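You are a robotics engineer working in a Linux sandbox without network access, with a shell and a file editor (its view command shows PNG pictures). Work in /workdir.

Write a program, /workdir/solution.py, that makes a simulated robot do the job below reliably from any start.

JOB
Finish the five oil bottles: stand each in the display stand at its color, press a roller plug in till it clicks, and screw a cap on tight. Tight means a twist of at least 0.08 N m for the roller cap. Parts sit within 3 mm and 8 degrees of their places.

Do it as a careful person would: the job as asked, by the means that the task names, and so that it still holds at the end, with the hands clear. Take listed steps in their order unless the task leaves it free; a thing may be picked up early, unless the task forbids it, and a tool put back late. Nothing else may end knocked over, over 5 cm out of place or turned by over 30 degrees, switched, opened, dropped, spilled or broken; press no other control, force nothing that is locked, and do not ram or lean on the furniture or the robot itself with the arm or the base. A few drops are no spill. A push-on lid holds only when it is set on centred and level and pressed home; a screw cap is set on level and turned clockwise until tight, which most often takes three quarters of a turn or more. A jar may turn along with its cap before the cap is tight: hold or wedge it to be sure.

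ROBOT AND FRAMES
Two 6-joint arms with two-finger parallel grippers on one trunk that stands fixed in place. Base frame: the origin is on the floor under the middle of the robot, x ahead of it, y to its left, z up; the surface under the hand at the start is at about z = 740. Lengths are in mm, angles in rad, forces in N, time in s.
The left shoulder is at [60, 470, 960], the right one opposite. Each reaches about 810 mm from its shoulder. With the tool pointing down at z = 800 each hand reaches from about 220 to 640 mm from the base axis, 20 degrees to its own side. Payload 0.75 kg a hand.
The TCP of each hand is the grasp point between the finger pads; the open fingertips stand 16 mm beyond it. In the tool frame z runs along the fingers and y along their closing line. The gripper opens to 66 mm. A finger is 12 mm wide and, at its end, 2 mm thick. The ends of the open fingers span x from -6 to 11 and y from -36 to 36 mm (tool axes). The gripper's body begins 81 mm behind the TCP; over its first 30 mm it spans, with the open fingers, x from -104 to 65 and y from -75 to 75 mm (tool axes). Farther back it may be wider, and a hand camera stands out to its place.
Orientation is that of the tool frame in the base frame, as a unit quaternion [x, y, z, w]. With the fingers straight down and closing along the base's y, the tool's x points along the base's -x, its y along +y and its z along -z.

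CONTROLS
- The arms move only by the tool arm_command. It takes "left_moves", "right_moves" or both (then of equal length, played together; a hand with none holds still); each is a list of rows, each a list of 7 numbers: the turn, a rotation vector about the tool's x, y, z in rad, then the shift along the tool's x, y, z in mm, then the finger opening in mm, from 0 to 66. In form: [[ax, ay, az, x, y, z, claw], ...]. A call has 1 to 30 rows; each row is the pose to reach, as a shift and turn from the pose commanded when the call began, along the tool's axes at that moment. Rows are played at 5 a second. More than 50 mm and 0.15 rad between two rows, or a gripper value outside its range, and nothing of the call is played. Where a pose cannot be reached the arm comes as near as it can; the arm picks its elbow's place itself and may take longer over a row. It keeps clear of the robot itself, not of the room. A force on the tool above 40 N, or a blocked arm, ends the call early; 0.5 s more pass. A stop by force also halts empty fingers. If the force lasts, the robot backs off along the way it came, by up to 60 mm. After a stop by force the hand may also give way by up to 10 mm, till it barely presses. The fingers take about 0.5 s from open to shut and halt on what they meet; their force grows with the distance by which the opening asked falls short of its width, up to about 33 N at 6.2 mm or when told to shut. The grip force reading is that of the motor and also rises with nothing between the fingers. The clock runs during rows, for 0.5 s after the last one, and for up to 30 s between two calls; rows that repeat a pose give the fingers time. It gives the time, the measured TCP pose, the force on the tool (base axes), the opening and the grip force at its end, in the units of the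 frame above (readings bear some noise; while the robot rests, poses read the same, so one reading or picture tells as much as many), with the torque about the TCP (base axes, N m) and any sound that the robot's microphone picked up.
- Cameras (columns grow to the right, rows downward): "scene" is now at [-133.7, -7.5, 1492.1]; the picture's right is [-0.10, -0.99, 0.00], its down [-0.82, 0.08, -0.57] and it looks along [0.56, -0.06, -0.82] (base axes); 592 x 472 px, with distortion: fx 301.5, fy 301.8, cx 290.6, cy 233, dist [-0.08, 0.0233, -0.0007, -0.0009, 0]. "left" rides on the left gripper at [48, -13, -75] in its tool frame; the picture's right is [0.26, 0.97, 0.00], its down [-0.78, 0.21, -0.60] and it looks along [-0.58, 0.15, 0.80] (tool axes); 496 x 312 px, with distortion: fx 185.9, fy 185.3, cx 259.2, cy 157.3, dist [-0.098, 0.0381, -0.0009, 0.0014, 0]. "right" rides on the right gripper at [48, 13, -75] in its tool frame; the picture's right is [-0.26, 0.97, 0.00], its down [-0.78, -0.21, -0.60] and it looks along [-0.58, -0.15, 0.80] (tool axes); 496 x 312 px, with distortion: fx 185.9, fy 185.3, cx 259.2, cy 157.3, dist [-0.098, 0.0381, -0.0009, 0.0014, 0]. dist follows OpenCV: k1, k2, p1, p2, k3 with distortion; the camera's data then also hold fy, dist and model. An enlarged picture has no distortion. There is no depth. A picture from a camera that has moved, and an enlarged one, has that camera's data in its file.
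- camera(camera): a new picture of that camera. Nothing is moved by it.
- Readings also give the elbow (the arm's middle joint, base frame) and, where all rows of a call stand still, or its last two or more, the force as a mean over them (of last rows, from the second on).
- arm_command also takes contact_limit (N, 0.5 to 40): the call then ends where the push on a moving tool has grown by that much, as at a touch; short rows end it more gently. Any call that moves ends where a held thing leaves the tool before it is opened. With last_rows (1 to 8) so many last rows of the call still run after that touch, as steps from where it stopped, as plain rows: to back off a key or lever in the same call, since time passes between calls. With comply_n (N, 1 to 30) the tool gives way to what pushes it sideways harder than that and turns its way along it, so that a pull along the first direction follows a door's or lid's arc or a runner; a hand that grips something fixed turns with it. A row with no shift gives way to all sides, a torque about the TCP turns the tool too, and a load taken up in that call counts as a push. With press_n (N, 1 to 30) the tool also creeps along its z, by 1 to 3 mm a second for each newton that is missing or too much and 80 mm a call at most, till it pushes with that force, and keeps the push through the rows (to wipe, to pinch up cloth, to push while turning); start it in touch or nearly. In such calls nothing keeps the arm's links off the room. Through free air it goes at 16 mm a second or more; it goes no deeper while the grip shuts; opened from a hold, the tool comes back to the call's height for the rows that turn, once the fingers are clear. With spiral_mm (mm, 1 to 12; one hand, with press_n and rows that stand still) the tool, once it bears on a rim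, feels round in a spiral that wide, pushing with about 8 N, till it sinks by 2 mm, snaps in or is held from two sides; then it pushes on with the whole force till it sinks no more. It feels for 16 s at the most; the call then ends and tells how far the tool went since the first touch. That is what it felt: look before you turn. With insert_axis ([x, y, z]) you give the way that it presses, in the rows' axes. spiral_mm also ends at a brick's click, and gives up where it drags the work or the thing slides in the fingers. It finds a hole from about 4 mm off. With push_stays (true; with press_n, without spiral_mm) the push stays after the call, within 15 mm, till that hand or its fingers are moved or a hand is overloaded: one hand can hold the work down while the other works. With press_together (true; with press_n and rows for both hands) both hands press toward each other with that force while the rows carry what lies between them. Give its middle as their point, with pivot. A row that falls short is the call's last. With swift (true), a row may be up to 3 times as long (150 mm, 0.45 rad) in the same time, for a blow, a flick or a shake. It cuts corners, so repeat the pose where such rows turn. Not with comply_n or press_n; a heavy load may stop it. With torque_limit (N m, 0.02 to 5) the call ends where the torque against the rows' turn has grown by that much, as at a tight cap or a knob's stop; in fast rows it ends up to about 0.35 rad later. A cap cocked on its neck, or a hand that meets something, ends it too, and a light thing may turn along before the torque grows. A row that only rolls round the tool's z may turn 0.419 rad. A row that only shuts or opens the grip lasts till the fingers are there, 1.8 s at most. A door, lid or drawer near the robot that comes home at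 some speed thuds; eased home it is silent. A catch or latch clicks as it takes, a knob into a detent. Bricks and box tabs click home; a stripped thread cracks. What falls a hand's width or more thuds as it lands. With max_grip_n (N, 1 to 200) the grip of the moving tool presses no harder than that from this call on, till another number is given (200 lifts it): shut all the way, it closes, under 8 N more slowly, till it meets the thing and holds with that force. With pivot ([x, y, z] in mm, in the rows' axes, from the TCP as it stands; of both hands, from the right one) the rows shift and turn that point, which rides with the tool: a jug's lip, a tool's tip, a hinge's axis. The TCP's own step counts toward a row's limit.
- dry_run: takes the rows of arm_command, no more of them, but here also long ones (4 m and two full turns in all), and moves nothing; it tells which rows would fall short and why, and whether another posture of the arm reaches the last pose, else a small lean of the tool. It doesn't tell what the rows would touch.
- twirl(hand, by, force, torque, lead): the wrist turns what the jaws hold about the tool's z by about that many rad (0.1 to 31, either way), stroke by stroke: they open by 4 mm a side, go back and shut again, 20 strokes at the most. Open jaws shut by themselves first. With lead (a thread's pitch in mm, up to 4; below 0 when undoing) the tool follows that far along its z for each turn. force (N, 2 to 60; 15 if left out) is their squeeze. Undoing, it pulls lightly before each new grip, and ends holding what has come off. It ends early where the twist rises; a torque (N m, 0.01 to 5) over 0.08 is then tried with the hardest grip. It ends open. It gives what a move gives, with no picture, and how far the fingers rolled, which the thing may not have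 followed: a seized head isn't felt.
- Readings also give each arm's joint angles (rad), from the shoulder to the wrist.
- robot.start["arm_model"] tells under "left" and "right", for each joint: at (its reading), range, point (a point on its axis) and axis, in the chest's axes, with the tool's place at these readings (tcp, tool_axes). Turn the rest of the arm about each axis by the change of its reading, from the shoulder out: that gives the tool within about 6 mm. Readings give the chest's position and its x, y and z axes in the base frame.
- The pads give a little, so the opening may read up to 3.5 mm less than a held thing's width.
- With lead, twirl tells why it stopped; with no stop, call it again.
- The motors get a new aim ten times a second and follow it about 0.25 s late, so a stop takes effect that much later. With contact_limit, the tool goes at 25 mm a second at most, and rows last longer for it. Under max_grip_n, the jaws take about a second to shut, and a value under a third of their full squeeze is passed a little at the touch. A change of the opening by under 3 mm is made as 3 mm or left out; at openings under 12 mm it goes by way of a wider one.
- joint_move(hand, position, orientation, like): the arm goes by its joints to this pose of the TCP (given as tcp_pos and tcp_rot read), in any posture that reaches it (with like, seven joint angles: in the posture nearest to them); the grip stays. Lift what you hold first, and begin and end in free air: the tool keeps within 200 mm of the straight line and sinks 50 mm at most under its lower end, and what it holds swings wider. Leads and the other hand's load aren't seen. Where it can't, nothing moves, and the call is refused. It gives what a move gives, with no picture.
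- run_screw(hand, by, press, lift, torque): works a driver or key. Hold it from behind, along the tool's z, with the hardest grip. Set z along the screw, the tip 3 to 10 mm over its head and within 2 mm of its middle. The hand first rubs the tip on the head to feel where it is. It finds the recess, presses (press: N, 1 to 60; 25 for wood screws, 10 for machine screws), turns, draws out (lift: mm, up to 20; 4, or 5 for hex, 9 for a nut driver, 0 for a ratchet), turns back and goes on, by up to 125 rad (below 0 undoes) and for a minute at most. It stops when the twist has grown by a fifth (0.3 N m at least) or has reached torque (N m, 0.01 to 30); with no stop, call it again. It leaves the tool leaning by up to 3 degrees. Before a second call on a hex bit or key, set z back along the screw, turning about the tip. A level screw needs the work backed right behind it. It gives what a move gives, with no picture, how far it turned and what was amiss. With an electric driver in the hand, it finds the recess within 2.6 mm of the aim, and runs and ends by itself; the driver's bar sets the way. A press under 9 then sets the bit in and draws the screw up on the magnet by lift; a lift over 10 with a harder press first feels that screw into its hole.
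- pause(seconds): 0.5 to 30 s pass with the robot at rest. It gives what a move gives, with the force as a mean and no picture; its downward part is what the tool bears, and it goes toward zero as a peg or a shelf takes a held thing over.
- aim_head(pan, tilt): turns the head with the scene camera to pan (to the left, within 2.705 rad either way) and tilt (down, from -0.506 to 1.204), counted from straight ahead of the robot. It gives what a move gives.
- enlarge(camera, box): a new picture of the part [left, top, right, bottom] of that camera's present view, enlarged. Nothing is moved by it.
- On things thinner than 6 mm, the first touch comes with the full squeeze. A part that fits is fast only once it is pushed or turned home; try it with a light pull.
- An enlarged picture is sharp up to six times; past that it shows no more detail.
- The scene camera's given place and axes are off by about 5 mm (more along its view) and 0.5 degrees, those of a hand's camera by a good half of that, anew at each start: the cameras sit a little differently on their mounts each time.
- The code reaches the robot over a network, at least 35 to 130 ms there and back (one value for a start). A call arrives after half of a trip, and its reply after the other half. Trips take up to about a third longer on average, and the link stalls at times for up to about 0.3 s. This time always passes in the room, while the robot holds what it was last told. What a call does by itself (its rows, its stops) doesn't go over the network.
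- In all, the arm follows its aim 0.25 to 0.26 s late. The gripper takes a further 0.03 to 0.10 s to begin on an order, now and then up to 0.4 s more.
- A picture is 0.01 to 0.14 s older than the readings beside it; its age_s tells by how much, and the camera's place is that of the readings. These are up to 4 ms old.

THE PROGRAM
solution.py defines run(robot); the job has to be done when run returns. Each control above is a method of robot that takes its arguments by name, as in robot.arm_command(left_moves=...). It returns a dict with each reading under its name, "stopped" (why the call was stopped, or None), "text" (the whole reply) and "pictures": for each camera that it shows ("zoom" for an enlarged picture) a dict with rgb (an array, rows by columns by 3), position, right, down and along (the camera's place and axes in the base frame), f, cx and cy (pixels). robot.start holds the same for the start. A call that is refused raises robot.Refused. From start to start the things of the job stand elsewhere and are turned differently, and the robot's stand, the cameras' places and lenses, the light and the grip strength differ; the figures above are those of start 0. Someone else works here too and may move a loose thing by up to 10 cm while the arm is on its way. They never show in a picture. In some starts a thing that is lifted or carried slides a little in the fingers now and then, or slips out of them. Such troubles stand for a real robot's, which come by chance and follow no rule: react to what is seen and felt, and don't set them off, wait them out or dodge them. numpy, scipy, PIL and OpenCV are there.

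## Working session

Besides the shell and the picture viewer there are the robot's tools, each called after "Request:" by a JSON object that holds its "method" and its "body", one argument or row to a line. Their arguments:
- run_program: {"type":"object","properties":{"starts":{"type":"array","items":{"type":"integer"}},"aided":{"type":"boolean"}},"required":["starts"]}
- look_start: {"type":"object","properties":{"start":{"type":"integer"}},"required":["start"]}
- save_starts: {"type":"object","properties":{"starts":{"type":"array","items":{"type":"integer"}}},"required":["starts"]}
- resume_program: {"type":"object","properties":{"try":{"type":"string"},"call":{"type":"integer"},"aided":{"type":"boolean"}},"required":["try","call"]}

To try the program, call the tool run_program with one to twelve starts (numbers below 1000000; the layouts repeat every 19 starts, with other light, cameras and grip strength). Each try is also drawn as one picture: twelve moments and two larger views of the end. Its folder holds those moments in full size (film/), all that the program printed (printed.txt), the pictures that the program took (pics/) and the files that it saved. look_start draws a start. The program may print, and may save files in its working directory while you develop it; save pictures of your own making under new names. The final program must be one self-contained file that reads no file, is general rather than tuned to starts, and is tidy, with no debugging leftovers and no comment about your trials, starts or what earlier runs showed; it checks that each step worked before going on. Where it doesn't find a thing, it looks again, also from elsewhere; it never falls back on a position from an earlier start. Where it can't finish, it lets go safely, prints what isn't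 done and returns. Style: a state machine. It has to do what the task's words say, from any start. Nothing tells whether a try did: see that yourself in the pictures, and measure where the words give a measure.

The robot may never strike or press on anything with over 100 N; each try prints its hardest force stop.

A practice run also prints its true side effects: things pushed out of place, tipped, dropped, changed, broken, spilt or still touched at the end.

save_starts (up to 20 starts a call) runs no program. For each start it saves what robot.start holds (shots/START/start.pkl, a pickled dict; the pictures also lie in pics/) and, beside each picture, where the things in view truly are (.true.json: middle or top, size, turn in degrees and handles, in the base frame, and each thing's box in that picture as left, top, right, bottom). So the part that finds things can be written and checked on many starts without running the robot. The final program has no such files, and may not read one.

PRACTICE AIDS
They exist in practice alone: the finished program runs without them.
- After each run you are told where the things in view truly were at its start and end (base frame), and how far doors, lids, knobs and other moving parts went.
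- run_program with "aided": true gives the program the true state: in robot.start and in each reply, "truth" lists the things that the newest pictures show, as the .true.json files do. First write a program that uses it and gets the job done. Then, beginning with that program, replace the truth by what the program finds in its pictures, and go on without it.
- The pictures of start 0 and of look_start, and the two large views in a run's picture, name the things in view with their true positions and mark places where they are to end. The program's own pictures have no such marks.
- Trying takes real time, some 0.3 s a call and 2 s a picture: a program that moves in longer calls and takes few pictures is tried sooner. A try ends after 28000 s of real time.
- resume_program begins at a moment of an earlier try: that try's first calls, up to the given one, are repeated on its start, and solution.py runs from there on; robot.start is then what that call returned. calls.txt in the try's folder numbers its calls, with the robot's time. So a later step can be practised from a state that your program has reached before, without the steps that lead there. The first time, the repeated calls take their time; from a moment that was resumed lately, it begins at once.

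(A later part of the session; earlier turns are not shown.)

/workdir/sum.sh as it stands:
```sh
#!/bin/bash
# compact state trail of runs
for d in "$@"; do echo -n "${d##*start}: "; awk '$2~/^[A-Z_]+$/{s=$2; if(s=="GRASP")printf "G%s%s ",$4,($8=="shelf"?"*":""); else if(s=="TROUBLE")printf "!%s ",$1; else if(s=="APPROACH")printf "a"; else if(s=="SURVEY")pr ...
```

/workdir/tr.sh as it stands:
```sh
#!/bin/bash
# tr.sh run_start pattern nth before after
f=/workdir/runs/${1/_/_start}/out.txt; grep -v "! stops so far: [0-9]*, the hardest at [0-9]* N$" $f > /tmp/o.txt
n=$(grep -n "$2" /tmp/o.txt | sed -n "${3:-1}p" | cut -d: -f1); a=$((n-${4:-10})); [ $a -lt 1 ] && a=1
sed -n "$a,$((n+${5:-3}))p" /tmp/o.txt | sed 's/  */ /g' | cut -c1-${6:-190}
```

```bash
cd /workdir && cat src/70_job.py
```

```text
# ------------------------------------------------------- the state machine

# Hand poses over the board for the right arm (x, y, z, heading, lean, roll), mirrored for the left.
CALIBRATION_POSES = ((-70, -120, 180, 0, 0, 0), (-70, -120, 150, 0, 0, 70), (-60, -100, 150, 0, 0, -70),
                     (-80, -60, 150, 20, 20, 0), (-90, -60, 150, 70, 25, 0), (-100, -200, 140, 60, 15, 0),
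                     (-60, -40, 130, 40, 35, 0))
# Where a part is tried in turn, ahead of and beside its seat as the hand sees it.
INSERT_OFFSETS = ((-0.3, 0), (-1.5, 0), (0, 0), (-2.7, 0), (1.2, 0), (-1, 1.3), (-1, -1.3), (-3.8, 0))


def between_pads(frame):
    """A thing's pose in the tool frame once the pads have shut on its sides and centred it."""
    if abs(frame[1, 2]) > 0.7:
        return frame
    axis, across = unit(frame[:3, 2] * [1, 0, 1]), np.array([0.0, 1.0, 0.0])
    return pose(np.c_[np.cross(across, axis), across, axis], frame[:3, 3] * [1, 0, 1])


class Job:
    """Each state is a method that does one step, checks it and returns the next state."""

    ROUNDS = 3
    TRIES = 10              # moves for one part of one place in a round
    SETBACKS = 30
    PRESSES = (3, 6, 9, 12, 15, 18, 21)
    PITCH = 3.0

    def __init__(self, robot):
        self.robot, self.head = robot, Head(robot)
        self.arms = [Arm(robot, "left"), Arm(robot, "right")]
        self.world = self.bench = self.planner = self.move = self.place = self.goal = self.way = None
        self.searches = self.setbacks = self.reviews = 0

    def run(self):
        state = self.prepare
        while state:
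            try:
                state = state()
            except (Trouble, self.robot.Refused, np.linalg.LinAlgError, cv2.error) as trouble:
                print(f"{state.__name__}: {trouble}")
                self.setbacks += 1
                self.arm.snags.append(self.arm.tool)
                state = self.recover if self.world and self.setbacks < self.SETBACKS else self.finish

    # ---- getting to know the bench

    def prepare(self):
        for arm in self.arms:
            arm.park()
        self.bench = self.head.find_bench()
        if not self.bench:
            raise Trouble("the board with the stand is not to be seen")
        self.world = World(self.bench, patch_colours(self.head.picture(self.bench.holes()[2], 280), self.bench))
        self.planner = Planner(self.world, self.arms)
        return self.calibrate

    def calibrate(self):
        """Let each hand see the board from several postures."""
        for arm in self.arms:
            self.use(arm)
            side = arm.kin.sense
            for x, y, z, heading, lean, roll in CALIBRATION_POSES:
                rotation = facing(side * heading * DEG, lean * DEG) @ turn(2, side * roll * DEG)
                arm.travel(arm.reachable(self.bench.board @ pose(rotation, [x, side * y, z])), 40)
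                arm.locate(self.bench)
        return self.survey

    def survey(self):
        """Look over the whole table with the head's camera."""
        self.use(None)
        self.head.follow(self.bench)
        self.world.forget_faint()
        for spot in apply(self.bench.board, grid((-130, 90), (345, 115, -115, -345), [10])):
            self.world.observe(self.head.picture(spot, 290), spot)
        return self.choose

    def search(self):
        """Look with the hands, first where the head cannot see."""
        side = 1 if NEEDS[self.place.stage] is BOTTLE else -1
        spots = grid((-150, -10, 130), side * np.array([210, 350, 70, -70, -210, -350]), [0])
        for spot in apply(self.bench.board, spots):
            arm = self.use(min(self.arms, key=lambda arm: norm(spot - arm.kin.shoulder)))
            stand_off = [max(spot[0], ROBOT_PLATE.high[0] + 70), spot[1] - 50 * arm.kin.sense, 0]
            arm.travel(arm.reachable(pose(facing(arm.kin.sense * np.pi / 2, 0), stand_off)), WIDE_OPEN)
            self.look(spot)
            if self.plan([self.place]):
                break
        return self.choose

    # ---- fetching a part

    def choose(self):
        """Decide what comes next: all bottles, then all plugs, then all caps."""
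        places = [place for place in self.world.places
                  if place.stage < TIGHT and place.tries[NEEDS[place.stage]] < self.TRIES]
        if not places:
            return self.review
        part = NEEDS[min(place.stage for place in places)]
        places = [place for place in places if NEEDS[place.stage] is part]
        places.sort(key=self.planner.remoteness, reverse=True)
        self.place = places[0]
        if self.place.stage in (PLUG_SET, CAP_SET):
            self.place.tries[part] += 1
            return self.press_home if part is PLUG else self.screw
        if self.plan(places if part is BOTTLE else places[:1]):
            self.place, self.searches = self.move.place, 0
            self.place.tries[part] += 1
            return self.approach
        self.searches += 1
        if self.searches > 2:
            print(f"no {part.name} within reach is left for place {self.place.index + 1}")
            self.place.tries[part], self.searches = self.TRIES, 0
            return self.choose
        return self.survey if self.searches == 1 else self.search

    def approach(self):
        """Look at the part from close above: it may have been moved."""
        thing, arm = self.move.thing, self.use(self.move.take.arm)
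        above = arm.raised(self.move.take.frame)
        back = above[:3, 2] / above[2, 2] * (above - self.move.take.frame)[2, 3] * [1, 1, 0]
        arm.travel(arm.reachable(shifted(above, back / max(norm(back) / 90, 1))), WIDE_OPEN)
        self.look(thing.centre)
        if thing not in self.world.loose:
            self.world.observe(arm.picture(thing.centre, 260), thing.centre)
            return self.choose
        for end in (1, -1):
            if thing.shape is CAP and thing.heading < 0.25:
                aside = thing.centre + 70 * end * thing.axis * np.sign(thing.axis @ (arm.kin.shoulder - thing.centre))
                arm.travel(arm.reachable(pose(facing(bearing(end * (thing.centre - aside)), 0), aside)))
                self.look(thing.centre)
        if thing not in self.world.suited(self.place):
            return self.choose
        self.move = self.planner.move([(thing, self.place)], arm)
        return self.grasp if self.move.take.arm is arm and self.move.cost < TOO_COSTLY else self.choose

    def grasp(self):
        arm, thing, (_, _, frame, opening) = self.arm, self.move.thing, self.move.take
        grip = inv(thing.frame) @ frame
        arm.travel(shifted(frame, 42 * UP), opening + 6)
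        arm.locate(self.bench)
        if self.world.measure(arm.picture(thing.centre, thing.shape.length + 35), thing) < 0.42:
            self.world.doubt(thing)
            return self.approach
        frame = thing.frame @ grip
        arm.line(shifted(frame, 14 * UP), 50, opening)
        arm.settle(shifted(frame, 14 * UP), 1.5)
        arm.line(frame, 25)
        arm.settle(frame, 1.0, 2)
        arm.squeeze = LIGHT_SQUEEZE if abs(grip[2, 1]) > 0.7 else FULL_SQUEEZE
        arm.shut()
        if not thing.shape.width - 3.5 < arm.opening < opening - 1.5:
            self.world.doubt(thing)
            raise Trouble(f"the fingers missed the {thing.shape.name}")
        self.world.loose.remove(thing)
        arm.load = Thing(thing.shape, between_pads(inv(arm.tool) @ thing.frame))
        arm.rise()
        return self.carry

    def carry(self):
        """See how the part sits in the fingers and bring it over its goal."""
        arm, part = self.arm, self.arm.load.shape
        self.goal = self.move.shelf or self.world.seated(self.place, part)
        if self.goal.upright:
            self.check_load()
        self.goal, self.way = self.planner.put(arm, [self.goal])
        if self.way.cost > TOO_COSTLY:
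            raise Trouble(f"the {part.name} sits badly in the fingers")
        if self.move.shelf:
            return self.shelve
        arm.travel(shifted(self.way.frame, (part.rim - part.seat + 12) * UP))
        return self.insert

    def shelve(self):
        """Lay the part on a free spot, where it can be gripped anew."""
        self.set_down(12)
        return self.choose

    def insert(self):
        """Line the part up with its seat by sight and lower it; where it lands on the rim, try a little aside."""
        arm, part = self.arm, self.arm.load.shape
        depth = part.rim - part.seat
        for ahead, aside in INSERT_OFFSETS:
            self.check_load()
            frame = self.fitted(self.seat() + turn(2, bearing(arm.tool[:3, 2])) @ [ahead, aside, 0])
            over, entered = shifted(frame, (depth + 5) * UP), shifted(frame, (depth - 8) * (part is BOTTLE) * UP)
            arm.line(over, 20)
            arm.settle(over, 1.2, 2)
            if (arm.tool - over)[2, 3] > 6:
                break
            arm.line(entered, 15)
            if (arm.tool - entered)[2, 3] < 5.5 and (part is not PLUG or self.press_in(frame[2, 3] + 1.6)):
                if part is BOTTLE:
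                    arm.line(shifted(arm.tool, (frame - arm.tool)[2, 3] * UP), 20)
                self.release()
                return self.check
            arm.line(shifted(over, 7 * UP), 30)
        raise Trouble(f"the {part.name} would not go in")

    # ---- finishing a part

    def check(self):
        self.inspect(self.place)
        return self.choose

    def press_home(self):
        """Grip a plug that has not clicked, which also rights it, and press harder."""
        frame = self.come_to(PLUG, [0])[0]
        self.arm.settle(frame, 1.2, 2)
        self.arm.shut()
        self.place.clicked = self.arm.press(self.PRESSES[1:] + (24, 27))
        self.release()
        return self.check

    def screw(self):
        """Run the cap down its thread stroke by stroke, pressing so that the bottle stays still."""
        if self.place.gap > 0.9:
            arc = self.come_to(CAP, range(3, 23))
            self.strokes(arc, arc, -6 * UP, spare=0)
            return self.check
        return self.tighten

    def tighten(self):
        """Cant the bottle so that it wedges in its hole, and turn the cap until the bottle slips.

        A wedged bottle holds about twice the twist that is needed.
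        """
        place, arc = self.place, self.come_to(CAP, range(3, 6))
        aside = arc[len(arc) // 2][:3, 1] * self.arm.kin.sense
        hinge = np.cross(UP, aside) * DEG
        foot, head = self.world.bottle(place).at(np.array([BOTTLE.rim / 2, CAPPED.length - 7]))
        cants = [about(foot, tilt(7 * share * hinge)) @ about(head, tilt(5 * share * hinge))
                 for share in np.linspace(0, 1, 5)]
        path = [*(cants @ arc[0]), *(cants[-1] @ arc), *(cants[::-1] @ arc[-1])]
        self.strokes(arc, path, -11 * UP + 2 * aside, spare=0.8)
        place.wedged = True
        return self.check

    # ---- ending

    def review(self):
        """Look at every place once more; one that is not finished gets another round."""
        for place in self.world.places:
            self.inspect(place)
            place.tries = dict.fromkeys(PARTS, 0)
        self.reviews += 1
        finished = all(place.stage == TIGHT for place in self.world.places)
        return self.finish if finished or self.reviews == self.ROUNDS else self.survey

    def recover(self):
        """Get the hand free, putting down what it still holds, and look again."""
        arm = self.arm
        arm.adrift = True
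        if arm.holds():
            arm.rise()
            self.goal, self.way = self.planner.put(arm, self.planner.shelves(arm.load.shape))
            self.set_down(37)
            self.move.thing.heading = 0.0
        arm.load = None
        arm.rise(min(max(arm.claw, arm.opening + 8), WIDE_OPEN))
        self.use(None)
        self.head.follow(self.bench)
        if self.place:
            self.inspect(self.place)
        return self.survey

    def finish(self):
        for arm in self.arms:
            try:
                if arm.holds():
                    arm.line(shifted(arm.tool, -self.bench.above_floor(arm.load_points()).min() * UP), 20)
                    arm.load = None
                    arm.rise(arm.opening + 10)
                arm.park()
            except (Trouble, self.robot.Refused) as trouble:
                print(f"finish: {trouble}")
        left = [f"place {place.index + 1} {LEFT_TO_DO[place.stage]}" for place in self.world.places
                if place.stage < TIGHT] if self.world else ["nothing was begun"]
        if left:
            print("Not done: " + "; ".join(left))
        else:
            print("All five bottles stand at their colours, plugged and capped.")

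    # ---- steps that the states share

    def use(self, arm):
        """Only one arm at a time is over the table."""
        for other in self.arms:
            if other is not arm:
                other.park()
        self.arm = arm or self.arm
        return arm

    def plan(self, places):
        """Find the best move for one of these places; whether there is a feasible one."""
        pairs = [(thing, place) for place in places for thing in self.world.suited(place)]
        self.move = self.planner.move(pairs, self.arm) if pairs else None
        return bool(pairs) and self.move.cost < TOO_COSTLY

    def look(self, spot):
        self.arm.locate(self.bench)
        self.world.observe(self.arm.picture(spot, 170), spot)

    def inspect(self, place):
        """Look at a place from the front and note how far it has got."""
        hole = self.bench.holes()[place.index]
        arm = self.use(min(self.arms, key=lambda arm: norm(hole - arm.kin.shoulder) - 200 * (arm is self.arm)))
        heading = np.clip(bearing(hole - arm.kin.shoulder), -25 * DEG, 25 * DEG)
        arm.travel(arm.reachable(pose(facing(heading, 30 * DEG), hole - 40 * turn(2, heading)[:, 0])), WIDE_OPEN)
        if not arm.locate(self.bench):
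            raise Trouble("the stand is not where it was")
        self.world.examine(arm.picture(hole + 52 * UP, 85), place)

    def check_load(self, swings=(0,)):
        """Measure the held part's pose, starting from some angles by which it may have swung between the pads."""
        arm, load = self.arm, self.arm.load
        if arm.opening < load.shape.width - 4.5:
            raise Trouble(f"the {load.shape.name} has slipped")
        view = arm.picture(apply(arm.tool, load.centre), load.shape.length + 14)
        spread = (0.7, 1 + load.shape.length / 25 + len(swings) // 3, 1.5, 0.6, 1.5, 0.01)
        guesses = [arm.tool @ about(load.at(load.shape.hold + 4), turn(1, swing)) @ load.frame for swing in swings]
        fits = [refine(view, self.bench, load.shape, guess, spread) for guess in guesses]
        frame, fit = max(fits, key=lambda pair: pair[1].share)
        if fit.share < 0.4:
            raise Trouble(f"the {load.shape.name} does not sit in the fingers as expected")
        if load.shape is PLUG:      # too small for the picture to tell its distance
            sight = unit(frame[:3, 3] - view.pose[:3, 3])
            frame = shifted(frame, -0.75 * sight * (sight @ apply(frame - arm.tool @ load.frame, PLUG.hold * UP)))
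        load.frame = inv(arm.tool) @ frame

    def seat(self):
        """Where the held part's lower end belongs, as this hand sees it."""
        arm, part = self.arm, self.arm.load.shape
        arm.locate(self.bench)
        if part is BOTTLE:
            return self.bench.holes()[self.place.index]
        bottle = self.world.bottle(self.place)
        view = arm.picture_past_load(bottle.at(part.rim - 14), 50)
        bottle.frame, fit = refine(view, self.bench, bottle.shape, bottle.frame, (0.5, 0.5, 1.2, 1.2, 0.8, 0.01))
        if fit.share < 0.38:
            raise Trouble("the bottle is not where it was")
        return bottle.at(part.seat)

    def press_in(self, ceiling):
        """Press the held plug; whether it has clicked, or at least stands in the neck so that it can be let go."""
        arm = self.arm
        self.place.clicked = arm.press(self.PRESSES, ceiling)
        if self.place.clicked:
            return True
        self.check_load(np.arange(-40, 41, 10) * DEG)
        if (arm.tool @ arm.load.frame)[2, 2] < np.cos(12 * DEG):
            raise Trouble("the plug has tipped between the fingers")
        return arm.tool[2, 3] < ceiling

    def fitted(self, seat):
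        """The tool pose nearest to the present one in which the held part stands upright on a point."""
        held = self.arm.tool @ self.arm.load.frame
        return shifted(about(held[:3, 3], tilt(np.cross(held[:3, 2], UP))) @ self.arm.tool, seat - held[:3, 3])

    def set_down(self, start):
        """Lower the held part onto its goal from a height, no farther than until it bears."""
        self.arm.travel(shifted(self.way.frame, start * UP))
        for height in np.arange(start, -1, -12.5)[1:]:
            self.arm.line(shifted(self.way.frame, height * UP), 20)
            if (self.arm.tool - self.way.frame)[2, 3] > height + 6:
                break
        self.release()
        self.move.thing.frame = self.goal.frame
        self.world.loose.append(self.move.thing)

    def release(self):
        self.arm.load = None
        self.arm.rise(self.way.opening)

    def topmost(self, part):
        """The plug or cap on the present place's bottle, on its way home."""
        bottle, gap = self.world.bottle(self.place), 3.2 if part is PLUG else self.place.gap / 2
        return Thing(part, pose(None, bottle.at(bottle.shape.length - part.length + gap)))

    def come_to(self, part, steps):
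        """Bring the open fingers round the topmost part; gives the tool poses that go clockwise round it from there."""
        before = self.topmost(part)
        self.way, angle = self.planner.sweep(before, steps, self.arm)
        if self.way.cost > TOO_COSTLY:
            raise Trouble(f"no hand can get at the {part.name}")
        arm = self.use(self.way.arm)
        arm.squeeze = FULL_SQUEEZE
        arm.travel(shifted(self.way.frame, 25 * UP), self.way.opening)
        arm.locate(self.bench)
        after, grip = self.topmost(part), inv(before.frame) @ self.way.frame
        arm.line(after.frame @ grip, 30)
        return [after.frame @ pose(turn(2, -step)) @ grip for step in np.linspace(0, angle, int(angle / 0.12) + 3)]

    def strokes(self, arc, path, force, spare):
        """Turn the cap along a path, going back along the arc with open fingers, as often as its gap calls for."""
        arm = self.arm
        gain = (len(arc) - 1) * norm(to_twist(inv(arc[0]) @ arc[1])[:3]) - 0.12
        for stroke in range(int((max(self.place.gap, 0) / self.PITCH * 2 * np.pi + spare) / gain) + 1):
            if stroke:
                arm.follow(arc[::-1], self.way.opening)
            arm.settle(arc[0], 1.5, 2)
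            arm.twist(path, force)
            if arm.opening < CAP.width - 4.5:
                raise Trouble("the fingers lost the cap")
        self.release()


def run(robot):
    Job(robot).run()
```

```bash
cd /workdir && cat src/48_world.py && ./sum.sh runs/044_start*
```

```text
# ------------------------------------------------------------ what is known

EMPTY, STANDING, PLUG_SET, PLUG_HOME, CAP_SET, TIGHT = range(6)
NEEDS = (BOTTLE, PLUG, PLUG, CAP, CAP, None)
LEFT_TO_DO = ("has no bottle", "has no plug", "has its plug not pressed home", "has no cap", "has its cap not tight")


class Place:
    """A hole of the stand and how far its bottle has got."""

    def __init__(self, index, colour):
        self.index, self.colour = index, colour
        self.stage = EMPTY
        self.shape = None
        self.gap = 0.0          # by which the plug or cap stands above its home
        self.clicked = False
        self.flush = 0          # how often in a row the plug was seen to sit flush
        self.wedged = False     # whether the cap has just been turned with the bottle wedged
        self.tries = dict.fromkeys(PARTS, 0)

    def update(self, shape, gap):
        """Take in what a look has shown.

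        A plug whose click was missed is home if it stays flush under three more presses.
        """
        self.flush = self.flush + 1 if shape is PLUGGED and gap < 1.2 else 0
        self.clicked &= shape is not BOTTLE
        tight = (self.stage == TIGHT and gap < 1) or (self.wedged and (gap < 0.15 or self.gap - 0.08 < gap < 0.6))
        self.shape, self.gap, self.wedged = shape, gap, False
        self.stage = {None: EMPTY, BOTTLE: STANDING, PLUGGED: PLUG_HOME if self.clicked or self.flush > 3 else PLUG_SET,
                      CAPPED: TIGHT if tight else CAP_SET}[shape]


class World:
    """The bench, the loose things on it and the places in the stand."""

    CONVINCING = {BOTTLE: 0.55, PLUG: 0.5, CAP: 0.62}

    def __init__(self, bench, colours):
        self.bench = bench
        self.places = [Place(index, colour) for index, colour in enumerate(colours)]
        self.loose, self.doubts = [], []

    def bottle(self, place):
        return Thing(place.shape, pose(None, self.bench.holes()[place.index]))

    def placed(self):
        return [self.bottle(place) for place in self.places if place.shape]

    def suited(self, place):
        """The loose things that could be this place's next part."""
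        part = NEEDS[place.stage]
        return [thing for thing in self.loose if thing.shape is part and thing.place in (None, place.index)]

    def seated(self, place, part):
        return Thing(part, pose(None, self.bench.holes()[place.index] + part.seat * UP))

    def clearance(self, points, apart=None):
        """Distance from points to the nearest obstacle, save the table and what stands where the thing apart is."""
        things = [thing for thing in self.loose + self.placed() if not apart or thing.distance(apart.at(2)) > 0]
        solids = self.bench.blocks() + self.bench.surroundings() + tuple((np.eye(4), thing) for thing in things)
        flat, out = points.reshape(-1, 3), np.full(points.shape[:-1], 60.0)
        if len(flat):
            middle = flat.mean(0)
            extent = norm(flat - middle, axis=1).max()
            for frame, solid in solids:
                if solid.distance(apply(inv(frame), middle)) < extent + 10:
                    out = np.minimum(out, solid.distance(apply(inv(frame), points)))
        return out

    def observe(self, view, near):
        """Bring the loose things up to date with a picture."""
        finder = Finder(view, self.bench, near)

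        def shows(thing, share=0.75, scale=1.2):
            return finder.exposed(thing) > share and view.scale(thing.centre) > scale

        for bottle in self.placed():
            finder.explain(bottle)
        seen = []
        for part in (BOTTLE, CAP, PLUG):
            for thing in sorted(self.candidates(finder, part), key=lambda found: -found.score):
                old = next((old for old in self.loose if old.shape is part and old not in seen
                            and thing.distance(old.centre) < 2), None)
                if thing.score + 0.05 * bool(old) > self.CONVINCING[part] and shows(thing, 0.45, 1.0):
                    if shows(thing) or not old or thing.score > old.score:
                        self.record(view, thing, old)
                    seen.append(old or thing)
                    finder.explain(thing)
        self.loose = seen + [old for old in self.loose if not shows(old) and not any(map(old.overlaps, seen))]

    def forget_faint(self):
        self.loose = [thing for thing in self.loose if thing.score > self.CONVINCING[thing.shape] + 0.1]

    def candidates(self, finder, part):
        wanted = [(place.index, place.colour) for place in self.places if place.stage == EMPTY]
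        for index, colour in wanted if part is BOTTLE else [(None, None)]:
            known = [old for old in self.loose if old.shape is part and old.place == index]
            for thing in finder.find(part, colour, known):
                if thing.score > self.CONVINCING[part] - 0.08:
                    thing.place = index
                    thing.score = (thing.score + self.measure(finder.view, thing, thorough=False)) / 2
                    yield thing

    def record(self, view, thing, old):
        """Merge a sighting with what was known of the same thing."""
        if thing.shape is CAP:
            thing.heading = cap_heading(view, self.bench, thing)
            thing.heading += 0.8 * old.heading * round(old.axis @ thing.axis) if old else 0
            if thing.heading < 0:
                thing.frame, thing.heading = thing.frame @ pose(turn(0, np.pi), CAP.length * UP), -thing.heading
        if old:
            vars(old).update(vars(thing))

    def doubt(self, thing):
        """Forget a thing that was not as it seemed, and trust what is seen there less from now on."""
        self.loose = [other for other in self.loose if other is not thing]
        self.doubts.append(thing.centre)

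    def distrust(self, thing):
        letdowns = sum(thing.distance(spot) < 5 for spot in self.doubts)
        return letdowns + penalty(thing.score - self.CONVINCING[thing.shape], 0.05, 0)

    def measure(self, view, thing, thorough=True):
        """Fit a loose thing's pose closely; the share of its outline that was found."""
        spread = (0.5, 0.5, 2, 2, 0.7, 0.01) if thing.upright else (4, 2.5, 0.7, 2, 2, 0.01)
        thing.frame, fit = refine(view, self.bench, thing.shape, thing.frame, spread, thorough=thorough)
        return fit.share

    def examine(self, view, place):
        """Find out from a picture what stands in a place."""
        hole = self.bench.holes()[place.index]
        frame, body = refine(view, self.bench, BODY, pose(None, hole), (1, 1, 1.5, 1.5, 0.7, 0.01))
        front = turn(2, bearing(view.pose[:3, 3] - hole) + np.linspace(-1.1, 1.1, 12))[..., 0]

        def colours(radius, low, high):
            points = apply(frame, radius * front + np.linspace(low, high, 9)[:, None, None] * UP)
            return cv2.split(cv2.cvtColor(view.sample(view.project(points)).clip(0, 255) / 255, cv2.COLOR_RGB2HSV))

        hue, saturation, _ = colours(9, 28, 49)
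        nearest = np.argmin([hue_gap(hue, other.colour[0]) for other in self.places], 0)
        if body.share < 0.52 or np.mean((nearest == place.index) & (saturation > 0.15)) < 0.55:
            place.update(None, 0.0)
            return
        white = np.percentile(view.image.max(2), 90) / 255
        _, saturation, brightness = colours(-2.5, 68.5, 70)
        pale_mouth = np.median(brightness * (1 - saturation)) > 0.27 * white
        dark_crown = np.median(colours(-7, 78, 87)[2]) < 0.55 * white
        guesses = [(PLUGGED, 0), (PLUGGED, 3.6)] if pale_mouth else [(BOTTLE, 0)]
        guesses += [(CAPPED, gap) for gap in (0, 1.8, 3.6, 5.4, 7.2) if dark_crown]
        spread = (1.5, 1.5, 1.5, 1.5, 0.8, 1.5)
        trials = [(shape, gap, refine(view, self.bench, shape, frame, spread, gap, thorough=False)[1])
                  for shape, gap in guesses]
        shape, gap, fit = max(trials, key=lambda trial: trial[2].share + 0.15 * (trial[0] is CAPPED))
        place.update(shape, gap + fit.values[5])
101: SV aGb2 aGb3 aGb1 aGb4 aGb0 aGp aGp aGp aGp* aGp aGp* aGp aGc sst aGc* aGc sst aGc* aGc sst aGc* aGc sst aGc* aGc sst R  733 END [5, 5, 5, 5, 5] t1837 cpu 185
102: SV aGb4 aGb3 aGb2 aGb0 aGb1* aGb1 aGp aGp aGp* aGp aGp* aGp aGp* aGp aGc sst aGc sst aGc sst aGc sst aGc sst R  692 END [5, 5, 5, 5, 5] t1705 cpu 169
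103: SV aGb4 aGb3 aGb2 aGb1 aGb0* aGb0 aGp aGp aGp aGp aGp* aGp aGc sst aGc sst !465 SV aGc sst aGc* aGc sst aGc* aGc sst R  683 END [5, 5, 5, 5, 5] t1650 cpu 183
105: SV aGb3 aGb1 aGb4 aGb0 aGb2* aGb2 aaGb2 aaGb2 aGp aGp aGp aGp* aGp aGp aGc sst aGc sst aGc sst aGc sst aGc* aGc sst R  680 END [5, 5, 5, 5, 5] t1680 cpu 179
110: SV aGb3 aGb2 aGb0 aGb4* aGb4 aaGb4 aGb1* aGb1 aGp aGp aGp aGp* aGp aGp* aGp aGc sst aGc sst aGc sst aGc* aGc sst aGc* aGc sst R  755 END [5, 5, 5, 5, 5] t1814 cpu 196
115: SV aGb2 aGb3 aGb1 aGb4 aGb0 aGp* !195 SV aGp aGp* aGp aGp aGp* aGp aGp* !374 SV aaaaaaGp* aaGp* aaGp* aGp aGc sst aGc sst aGc sst aGc sst aGc* aGc sst R  792 END [5, 5, 5, 5, 5] t2101 cpu 321
116: SV aGb4 aGb3 aGb2 aGb0 aGb1* aGb1 aGp* aGp aGp* aGp PH PH aGp* aGp aGp* aGp aGp* aGp PH aGc sst aGc sst aGc sst aGc* aGc sst aGc* aGc sst R  823 END [5, 5, 5, 5, 5] t2007 cpu 213
117: SV aGb3 aGb4 aGb2 aGb1 aGb0 aGp aGp aGp aGp* aGp aGp* aGp aaGp* aGp aGc sst !424 SV aGc sst aGc sst aGc* aGc sst aGc* aGc sst R  711 END [5, 5, 5, 5, 5] t1803 cpu 222
118: SV aGb4 aGb2 aGb1 SV aGb3 SV SEARCH aGb0* aGb0 aGp aGp* aGp aGp* aGp aGp* aaGp PH aGp* aaGp* aGp PH aGc sst aGc sst aGc sst aGc sst aGc* aGc sst R  881 END [5, 5, 5, 5, 5] t2027 cpu 291
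119: SV aGb3 aGb2 aGb1 aGb0 aGb4 aGp* aGp aGp* aGp aGp* aGp PH aGp* aGp aGp* aGp aGc sst aGc sst aGc sst aGc* aGc sst aGc* aGc sst st R  776 END [5, 5, 5, 5, 5] t1878 cpu 201
124: SV aGb3 aaGb1 aGb4 aGb0 aGb2* aGb2 aaGb2 aGb3* aGb3 aGp aGp aGp aGp* aGp aaGp* aGp aGc sst aGc sst aGc sst aGc sst aGc* aGc sst R  732 END [5, 5, 5, 5, 5] t1816 cpu 205
129: SV aGb3 aGb2 aGb0 aGb4* aGb4 aaGb4 aGb1* aGb1 aGp aGp PH aGp aGp* aGp PH aGp* aGp aGc sst aGc sst aGc sst aGc* aGc sst aGc* aGc sst R  780 END [5, 5, 5, 5, 5] t1857 cpu 204
```

```bash
cd /workdir && ./tr.sh 044_124 "GRASP.*b2" 1 2 130 200
```

```text
 137 no locate
 138 obs =b2 248,12L-178 0.71; +b2 277,12S 0.64; =p 314,-82L56 0.70;
 138 GRASP t336 b2 248,12L-178 0.71 -> shelf b 467,264L59 0.00 left cost 1.1 lean 90 skew 0 open 34
 140 no locate
 141 fit grasp share 0.75/190 [0.7 0.1] [0.5 0.3 0.3] err [-0.3 -0.3 -0.5] tilt 90/89
 144 line [-1.6 0.2 -0.6]
 148 CARRY t358 opening 18.9
 148 SHELVE t358 
 151 line [-1.4 0.0 -0.0]
 152 APPROACH t373 b2 277,12S 0.64 -> 2 left cost 0.1 lean 32 skew 0 open 34
 156 obs =p 318,-37L-178 0.68; =p 314,-82L56 0.58;
 156 GRASP t383 b2 277,12S 0.64 -> 2 left cost 0.1 lean 32 skew 0 open 34
 159 fit grasp share 0.08/19 [ 0.1 -0.1] [-0.1 -0.3 -0.0] err [-203.0 -66.4 -16.5] tilt 0/1
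 159 APPROACH t390 b2 277,12S 0.64 -> 2 left cost 0.1 lean 32 skew 0 open 34
 163 obs =p 317,-36L-179 0.67;
 164 obs =p 317,-36L-178 0.70; =p 312,-84L-129 0.59;
 164 APPROACH t395 b2 467,264L59 0.71 -> 2 left cost 0.1 lean 46 skew -0 open 34
 168 obs =b2 465,263L61 0.72;
 168 GRASP t408 b2 465,263L61 0.72 -> 2 left cost 0.1 lean 46 skew 0 open 34
 171 fit grasp share 0.82/225 [0.1 0.5] [ 0.5 0.2 -0.4] err [ 0.1 0.6 -1.3] tilt 90/89
 173 line [ 1.8 -0.7 0.5]
 176 CARRY t427 opening 18.5
 177 fit check_load share 0.69/115 [-0.5 -0.7] [-1.3 0.1 -1.3] err [ 0.1 -0.0 -0.8] tilt 90/88
 178 INSERT t433 
 179 fit check_load share 0.69/115 [-0.2 0.7] [-0.7 -0.0 0.1] err [-0.7 -0.4 -0.5] tilt 2/1
 181 line [-0.6 0.1 -3.0]
 182 line [ 0.3 -0.8 1.7]
 183 line [ 0.5 -0.5 0.4]
 184 CHECK t441 
 187 examine 2 stage 1 gap 0.0 bottle [ 0.5 -0.5 791.0] t0 stand [482.0 -10.0 763.0] t0
 187 APPROACH t445 b3 268,388L106 0.81 -> shelf b 467,264L59 0.00 left cost 1.2 lean 105 skew 0 open 34
 189 no locate
 190 obs =b3 268,389L106 0.82;
 190 GRASP t453 b3 268,389L106 0.82 -> shelf b 467,264L59 0.00 left cost 1.2 lean 105 skew -0 open 34
 192 no locate
 193 fit grasp share 0.76/199 [-0.1 -0.6] [ 0.7 0.1 -0.1] err [-0.6 0.3 -1.1] tilt 90/89
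 195 line [ 0.9 1.0 -0.0]
 199 CARRY t472 opening 18.5
 199 SHELVE t472 
 201 line [0.5 0.3 0.9]
 202 APPROACH t484 b3 467,264L59 0.82 -> 3 left cost 0.1 lean 46 skew -0 open 34
 205 obs =b3 467,264L59 0.84;
 205 GRASP t489 b3 467,264L59 0.84 -> 3 left cost 0.1 lean 46 skew 0 open 34
 208 fit grasp share 0.86/236 [0.0 0.4] [ 0.5 0.2 -0.5] err [-0.3 0.5 -1.1] tilt 90/89
 212 line [ 0.1 -0.2 0.3]
 214 CARRY t507 opening 18.5
 215 fit check_load share 0.80/134 [-0.4 -0.6] [-0.6 0.2 -0.8] err [ 0.4 -0.1 -0.1] tilt 90/88
 216 INSERT t513 
 217 fit check_load share 0.73/120 [-0.2 0.6] [-0.7 -0.1 0.3] err [-0.9 0.4 -0.4] tilt 2/1
 219 line [ 0.3 -0.2 -1.3]
 220 line [ 0.1 0.0 -1.9]
 221 line [ 1.0 -1.2 0.2]
 222 CHECK t521 
 225 examine 3 stage 1 gap 0.0 bottle [ 0.0 -0.4 791.0] t0 stand [483.0 -10.0 763.0] t0
 225 APPROACH t526 p 341,-241S 0.68 -> 2 right cost 0.2 lean 32 skew 0 open 29
 230 obs =c 387,-200L75 0.81/0.0; =c 392,-253L-100 0.80/0.6; =p 342,-240S 0.70; =p 291,-195L67 0.70; =p 342,-286S 0.68;
 230 GRASP t543 p 342,-240S 0.70 -> 2 right cost 0.1 lean 32 skew 0 open 29
 233 fit grasp share 0.78/160 [ 0.4 -0.1] [0.4 0.3 0.3] err [0.6 0.5 0.3] tilt 0/1
 236 line [0.9 0.2 1.4]
 240 CARRY t563 opening 12.6
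 241 fit check_load share 0.74/53 [-0.4 -0.3] [1.6 0.3 0.3] err [1.1 0.8 0.9] tilt 2/0
 242 INSERT t568 
 243 fit check_load share 0.81/59 [-0.4 -0.2] [ 0.3 -0.1 -0.3] err [-1.3 0.4 1.0] tilt 2/1
 245 fit seat share 0.59/110 [ 0.0 -0.4] [-0.5 0.1 0.8] err [-0.8 0.2 1.3] tilt 0/0
 246 line [ 0.4 -1.1 -1.5]
 248 line [0.6 0.1 2.3]
 255 ! heard: snap
 256 press True sank [-0.7 -1.1 -6.9] steps 7
 257 CHECK t586 
 260 examine 2 stage 3 gap 0.0 bottle [ -0.0 -0.3 791.0] t0 plug [ -0.0 -0.3 830.0] t0 stand [483.0 -10.0 763.0] t0
 260 APPROACH t589 p 342,-286S 0.68 -> 3 right cost 0.1 lean 32 skew 0 open 29
 263 obs =c 392,-253L-98 0.84/0.5; =c 405,-309L5 0.81/1.0; =p 342,-285S 0.70; =p 291,-196L68 0.69;
 263 GRASP t596 p 342,-285S 0.70 -> 3 right cost 0.1 lean 32 skew 0 open 29
 266 fit grasp share 0.79/161 [ 0.4 -0.2] [0.3 0.3 0.3] err [0.4 0.3 0.2] tilt 0/1
 268 line [ 0.1 -0.7 1.0]
 270 CARRY t613 opening 12.8
 271 fit check_load share 0.94/75 [-0.3 -0.3] [0.5 0.7 0.4] err [1.1 1.4 1.3] tilt 1/0
 273 INSERT t621 
 274 fit check_load share 0.84/69 [-0.2 -0.3] [ 0.1 -0.0 -0.1] err [-1.2 -0.4 0.7] tilt 1/0
 276 fit seat share 0.65/117 [ 0.4 -0.2] [-0.2 -0.6 0.5] err [-0.3 -0.7 1.0] tilt 0/0
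 277 line [-1.9 0.2 -0.9]
 279 line [0.0 0.4 2.7]
 283 ! heard: snap
 284 press True sank [-1.6 -0.7 -6.7] steps 4
 285 CHECK t634 
 288 examine 3 stage 3 gap 0.2 bottle [ 0.0 -0.2 791.0] t0 plug [ 0.0 -0.2 830.0] t1 stand [483.0 -10.0 763.0] t0
 288 APPROACH t638 p 291,-196L68 0.69 -> 1 right cost 0.3 lean 61 skew -0 open 29
 291 obs =c 391,-252L-99 0.86/0.9; =c 387,-200L75 0.78/0.0; =p 290,-195L67 0.69;
 291 GRASP t643 p 290,-195L67 0.69 -> 1 right cost 0.2 lean 56 skew -0 open 29
 294 fit grasp share 0.77/168 [-0.1 1.3] [-0.7 -0.1 -0.0] err [-0.6 0.7 0.7] tilt 93/93
 297 line [-0.8 -0.3 0.0]
 299 CARRY t660 opening 12.9
 300 fit check_load share 0.93/82 [0.1 0.7] [-0.2 0.9 0.9] err [-0.9 1.4 1.3] tilt 93/94
 301 INSERT t666 
 302 fit check_load share 0.81/73 [0.0 0.3] [-0.5 0.1 0.1] err [-2.4 0.7 -0.3] tilt 0/0
 304 fit seat share 0.73/112 [-0.1 -0.4] [-1.0 0.6 -0.1] err [-1.3 0.8 0.4] tilt 0/0
 305 line [-0.0 -0.9 1.0]
 306 line [0.5 2.0 3.6]
 310 ! heard: snap
 311 press True sank [-0.7 -1.6 -7.6] steps 4
 312 CHECK t680 
 315 examine 1 stage 3 gap -0.0 bottle [ 0.0 0.1 791.0] t0 plug [ 0.0 0.1 830.0] t0 stand [483.0 -10.0 763.0] t0
 315 APPROACH t685 p 317,-36L-178 0.70 -> shelf p 467,-255L-90 0.00 right cost 1.2 lean 90 skew -0 open 29
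 318 obs =p 313,-82L55 0.74; =p 317,-36L-176 0.71;
 318 GRASP t696 p 317,-36L-176 0.71 -> shelf p 467,-255L-90 0.00 right cost 1.2 lean 90 skew 0 open 29
 321 fit grasp share 0.76/173 [0.6 1.2] [-0.8 0.1 -0.3] err [-0.7 -0.4 0.6] tilt 93/93
 324 line [-0.1 0.0 -0.3]
 326 CARRY t714 opening 13.3
 326 SHELVE t714 
 329 line [-0.2 0.2 1.2]
 330 APPROACH t730 p 467,-255L-90 0.71 -> 4 right cost 0.2 lean 46 skew 0 open 29
 333 obs =c 393,-254L-98 0.91/1.1; =c 388,-201L-103 0.85/0.5; =c 406,-310L5 0.82/0.8; =c 542,-262L177 0.81/0.9; =p 468,-257L-90 0.66; +p 612,-205L-105 0.50;
 333 GRASP t735 p 468,-257L-90 0.66 -> 4 right cost 0.2 lean 56 skew 0 open 29
 336 fit grasp share 0.82/177 [-0.1 -0.5] [-0.0 0.0 -0.5] err [-0.1 -0.3 0.2] tilt 93/93
 338 line [-0.1 0.8 2.5]
 341 CARRY t753 opening 12.8
 342 fit check_load share 0.90/78 [-0.8 1.2] [-0.1 0.5 0.7] err [ 0.0 -0.8 0.8] tilt 94/94
 343 INSERT t759 
 344 fit check_load share 0.81/72 [-0.3 -0.0] [-0.4 0.0 0.1] err [-1.9 0.7 -0.6] tilt 1/0
 346 fit seat share 0.77/120 [ 0.1 -0.3] [-0.5 0.2 -0.3] err [-0.7 0.3 0.2] tilt 0/0
 347 line [-0.0 -0.2 1.0]
 348 line [0.7 0.9 3.8]
 354 ! heard: snap
 355 press True sank [-0.5 -0.4 -7.6] steps 6
 356 CHECK t775 
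 359 examine 4 stage 3 gap 0.1 bottle [ -0.2 -0.5 791.0] t0 plug [ -0.2 -0.5 830.0] t0 stand [483.0 -10.0 763.0] t0
 359 APPROACH t779 p 612,-205L-105 0.50 -> 0 right cost 1.1 lean 51 skew -0 open 29
 362 obs =c 565,-185L90 0.87/0.6; =c 543,-262L178 0.79/0.8; -p 612,-205L-105 0.50;
 363 obs =c 564,-185L90 0.87/1.0;
 363 APPROACH t785 p 313,-82L55 0.74 -> shelf p 467,-255L-90 0.00 right cost 2.1 lean 90 skew 90 open 37
 366 obs =p 314,-81L56 0.73;
 366 GRASP t799 p 314,-81L56 0.73 -> shelf p 467,-255L-90 0.00 right cost 2.1 lean 90 skew 90 open 37
 369 fit grasp share 0.81/174 [0.3 1.0] [-0.6 0.2 -0.0] err [-0.4 0.5 0.7] tilt 93/93
```

```bash
cd /workdir && grep -n -A8 "def overlaps" src/45_things.py; ./tr.sh 044_115 "TROUBLE" 2 14 62 220
```

```text
102:    def overlaps(self, other):
103-        """Whether two things are too close for both to be there."""
104-        return other.distance(self.centre) < 2 or other.distance(apply(self.frame, self.shape.skin)).min() < -3
105-
106-
107-def lying(shape, centre, yaw):
108-    """The frame of a thing on its side; its x points down."""
109-    rotation = turn(2, yaw) @ turn(1, np.pi / 2)
110-    return pose(rotation, centre - rotation[:, 2] * shape.length / 2)
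 343 fit check_load share 0.78/59 [-0.5 -0.0] [-0.2 0.0 0.0] err [-1.5 0.4 -0.3] tilt 2/0
 345 fit seat share 0.66/103 [-0.0 -0.4] [-0.5 0.0 -0.3] err [-1.1 0.1 0.1] tilt 0/0
 346 line [-0.5 1.6 -0.2]
 349 line [ 0.8 -0.0 3.5]
 354 ! heard: snap
 355 press True sank [-1.0 -0.2 -7.4] steps 5
 356 CHECK t849 
 359 examine 0 stage 3 gap -0.0 bottle [ 0.1 0.1 791.0] t0 plug [ 0.1 0.1 830.0] t0 stand [481.0 -10.0 763.0] t0
 359 APPROACH t854 p 321,-178L-112 0.64 -> 4 right cost 2.8 lean 56 skew -0 open 23
 362 obs =p 323,-177L-111 0.72;
 362 GRASP t863 p 323,-177L-111 0.72 -> shelf p 512,-276L-90 0.00 right cost 4.3 lean 90 skew 90 open 33
 367 fit grasp share 0.75/163 [-0.3 -0.8] [-0.4 -0.3 -0.6] err [ 0.4 -0.2 1.0] tilt 93/93
 370 line [2.1 1.5 4.8]
 374 ! stopped in row 4 (right hand): the held thing left the tool; the commanded pose is now the measured one
 374 TROUBLE the right arm stopped in row 4 (right hand): the held thing left the tool; the commanded pose is now the measured one
 374 RECOVER t897 
 378 follow [0.0 0.0 0.0] [ 0.0 0.0 -0.0]
 382 examine 4 stage 1 gap 0.0 bottle [ -0.4 0.5 791.0] t0 stand [481.0 -10.0 763.0] t0
 382 SURVEY t921 
 385 follow [0.0 0.0 0.0] [ 0.0 0.0 -0.0]
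 386 obs
 387 obs
 388 obs =c 430,-272S 0.94/2.9; =c 430,-222S 0.93/2.4; =c 420,-145L-94 0.72/0.5; +p 322,-176L-110 0.67;
 389 obs =c 430,-272S 0.94/2.8; =c 430,-222S 0.94/2.3; =p 322,-176L-110 0.66;
 390 obs +p 612,215L102 0.50;
 391 obs +p 623,217L102 0.55; =p 611,214L101 0.52;
 392 obs =c 430,-222S 0.91/2.5; =c 420,-145L-95 0.72/0.4; =c 522,-179L-114 0.71/0.3; =c 586,-238L-1 0.69/1.2;
 393 obs =c 430,-222S 0.93/2.5; =c 430,-272S 0.92/3.0; =c 522,-179L-116 0.75/0.2; =c 586,-238L0 0.69/1.6;
 393 APPROACH t930 p 623,217L102 0.55 -> shelf p 475,283L90 0.00 left cost 2.3 lean 90 skew -90 open 37
 397 obs =p 607,213L98 0.46; -p 623,217L102 0.55;
 398 obs =p 611,214L96 0.59; +p 618,76L41 0.50;
 398 APPROACH t964 p 611,214L96 0.59 -> 4 left cost 0.2 lean 51 skew -0 open 29
 402 obs -p 611,214L96 0.59;
 403 obs +p 609,139L-176 0.55; +p 608,164L-176 0.51; +p 610,123L-179 0.50;
 403 APPROACH t981 p 608,164L-176 0.51 -> 4 left cost 1.1 lean 61 skew -0 open 25
 408 obs -p 609,139L-176 0.55; -p 608,164L-176 0.51; -p 610,123L-179 0.50; -p 618,76L41 0.50;
 409 obs +p 624,219L103 0.52;
 409 APPROACH t999 p 624,219L103 0.52 -> 4 left cost 0.4 lean 51 skew -0 open 26
 414 obs +p 608,152L-177 0.56; +p 622,146L3 0.51; -p 624,219L103 0.52;
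 415 obs +p 609,130L-177 0.53; -p 608,152L-177 0.56;
 415 APPROACH t1015 p 609,130L-177 0.53 -> shelf p 475,283L59 0.00 left cost 2.5 lean 62 skew 0 open 29
 419 obs -p 609,130L-177 0.53;
 420 obs
 420 APPROACH t1027 p 622,146L3 0.51 -> shelf p 475,283L59 0.00 left cost 2.0 lean 130 skew 0 open 29
 424 obs
 424 GRASP t1040 p 622,146L3 0.51 -> shelf p 475,283L59 0.00 left cost 2.0 lean 130 skew 0 open 29
 426 no locate
 427 fit grasp share 0.08/15 [-1.7 -0.4] [ 0.3 0.2 -2.5] err [133.8 98.4 -83.5] tilt 0/90
 427 APPROACH t1050 p 620,147L5 0.51 -> shelf p 475,283L59 0.00 left cost 2.0 lean 130 skew 2 open 29
 431 obs
 432 obs
 432 APPROACH t1056 p 322,-176L-110 0.66 -> shelf p 492,-256L-90 0.00 right cost 3.8 lean 90 skew -90 open 33
 436 obs =c 433,-221S 0.93/2.0; =p 324,-174L-109 0.68;
 436 GRASP t1077 p 324,-174L-109 0.68 -> shelf p 492,-256L-90 0.00 right cost 4.7 lean 90 skew -90 open 33
 439 fit grasp share 0.07/16 [1.1 0.6] [-0.2 0.9 -0.2] err [ 5.8 50.5 0.5] tilt 93/93
 439 APPROACH t1088 p 324,-174L-111 0.68 -> shelf p 492,-256L-90 0.00 right cost 4.7 lean 91 skew -89 open 33
 443 obs +p 318,-224L-94 0.66;
 444 obs =p 318,-224L-91 0.67;
 444 APPROACH t1093 p 318,-224L-91 0.67 -> shelf p 492,-256L-90 0.00 right cost 2.1 lean 90 skew 90 open 37
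 448 obs =p 318,-225L-93 0.73;
 448 GRASP t1110 p 318,-225L-93 0.73 -> shelf p 492,-256L-90 0.00 right cost 2.1 lean 90 skew 90 open 37
 451 fit grasp share 0.76/160 [0.0 1.0] [-0.8 0.3 -0.2] err [-0.2 -0.2 0.9] tilt 93/93
 454 line [ 0.0 -1.1 0.3]
 457 CARRY t1131 opening 22.7
 457 SHELVE t1131 
 459 line [ 0.9 -0.9 1.2]
 460 APPROACH t1143 p 492,-256L-90 0.73 -> 4 right cost 0.2 lean 51 skew 0 open 29
 464 obs =c 433,-222S 0.89/2.3; =c 433,-272S 0.85/3.2; =c 590,-240L-3 0.75/1.3; =p 493,-259L-89 0.63;
 464 GRASP t1153 p 493,-259L-89 0.63 -> 4 right cost 0.2 lean 56 skew -0 open 29
 467 fit grasp share 0.84/182 [-0.5 -0.2] [-0.1 0.1 -0.8] err [ 0.7 -1.6 0.3] tilt 93/93
 469 line [ 0.7 -0.3 -0.1]
 471 CARRY t1171 opening 12.6
 472 fit check_load share 0.76/62 [-0.3 1.1] [0.6 1.4 1.4] err [ 1.1 -0.7 -0.7] tilt 94/94
 473 INSERT t1178 
 474 fit check_load share 0.76/63 [-0.3 0.3] [-0.5 0.1 0.1] err [-1.6 -0.3 -0.7] tilt 1/1
 476 fit seat share 0.68/106 [ 0.1 -0.5] [-1.1 0.3 -0.4] err [-1.2 -0.7 0.1] tilt 0/0
 477 line [-0.4 0.6 1.9]
```

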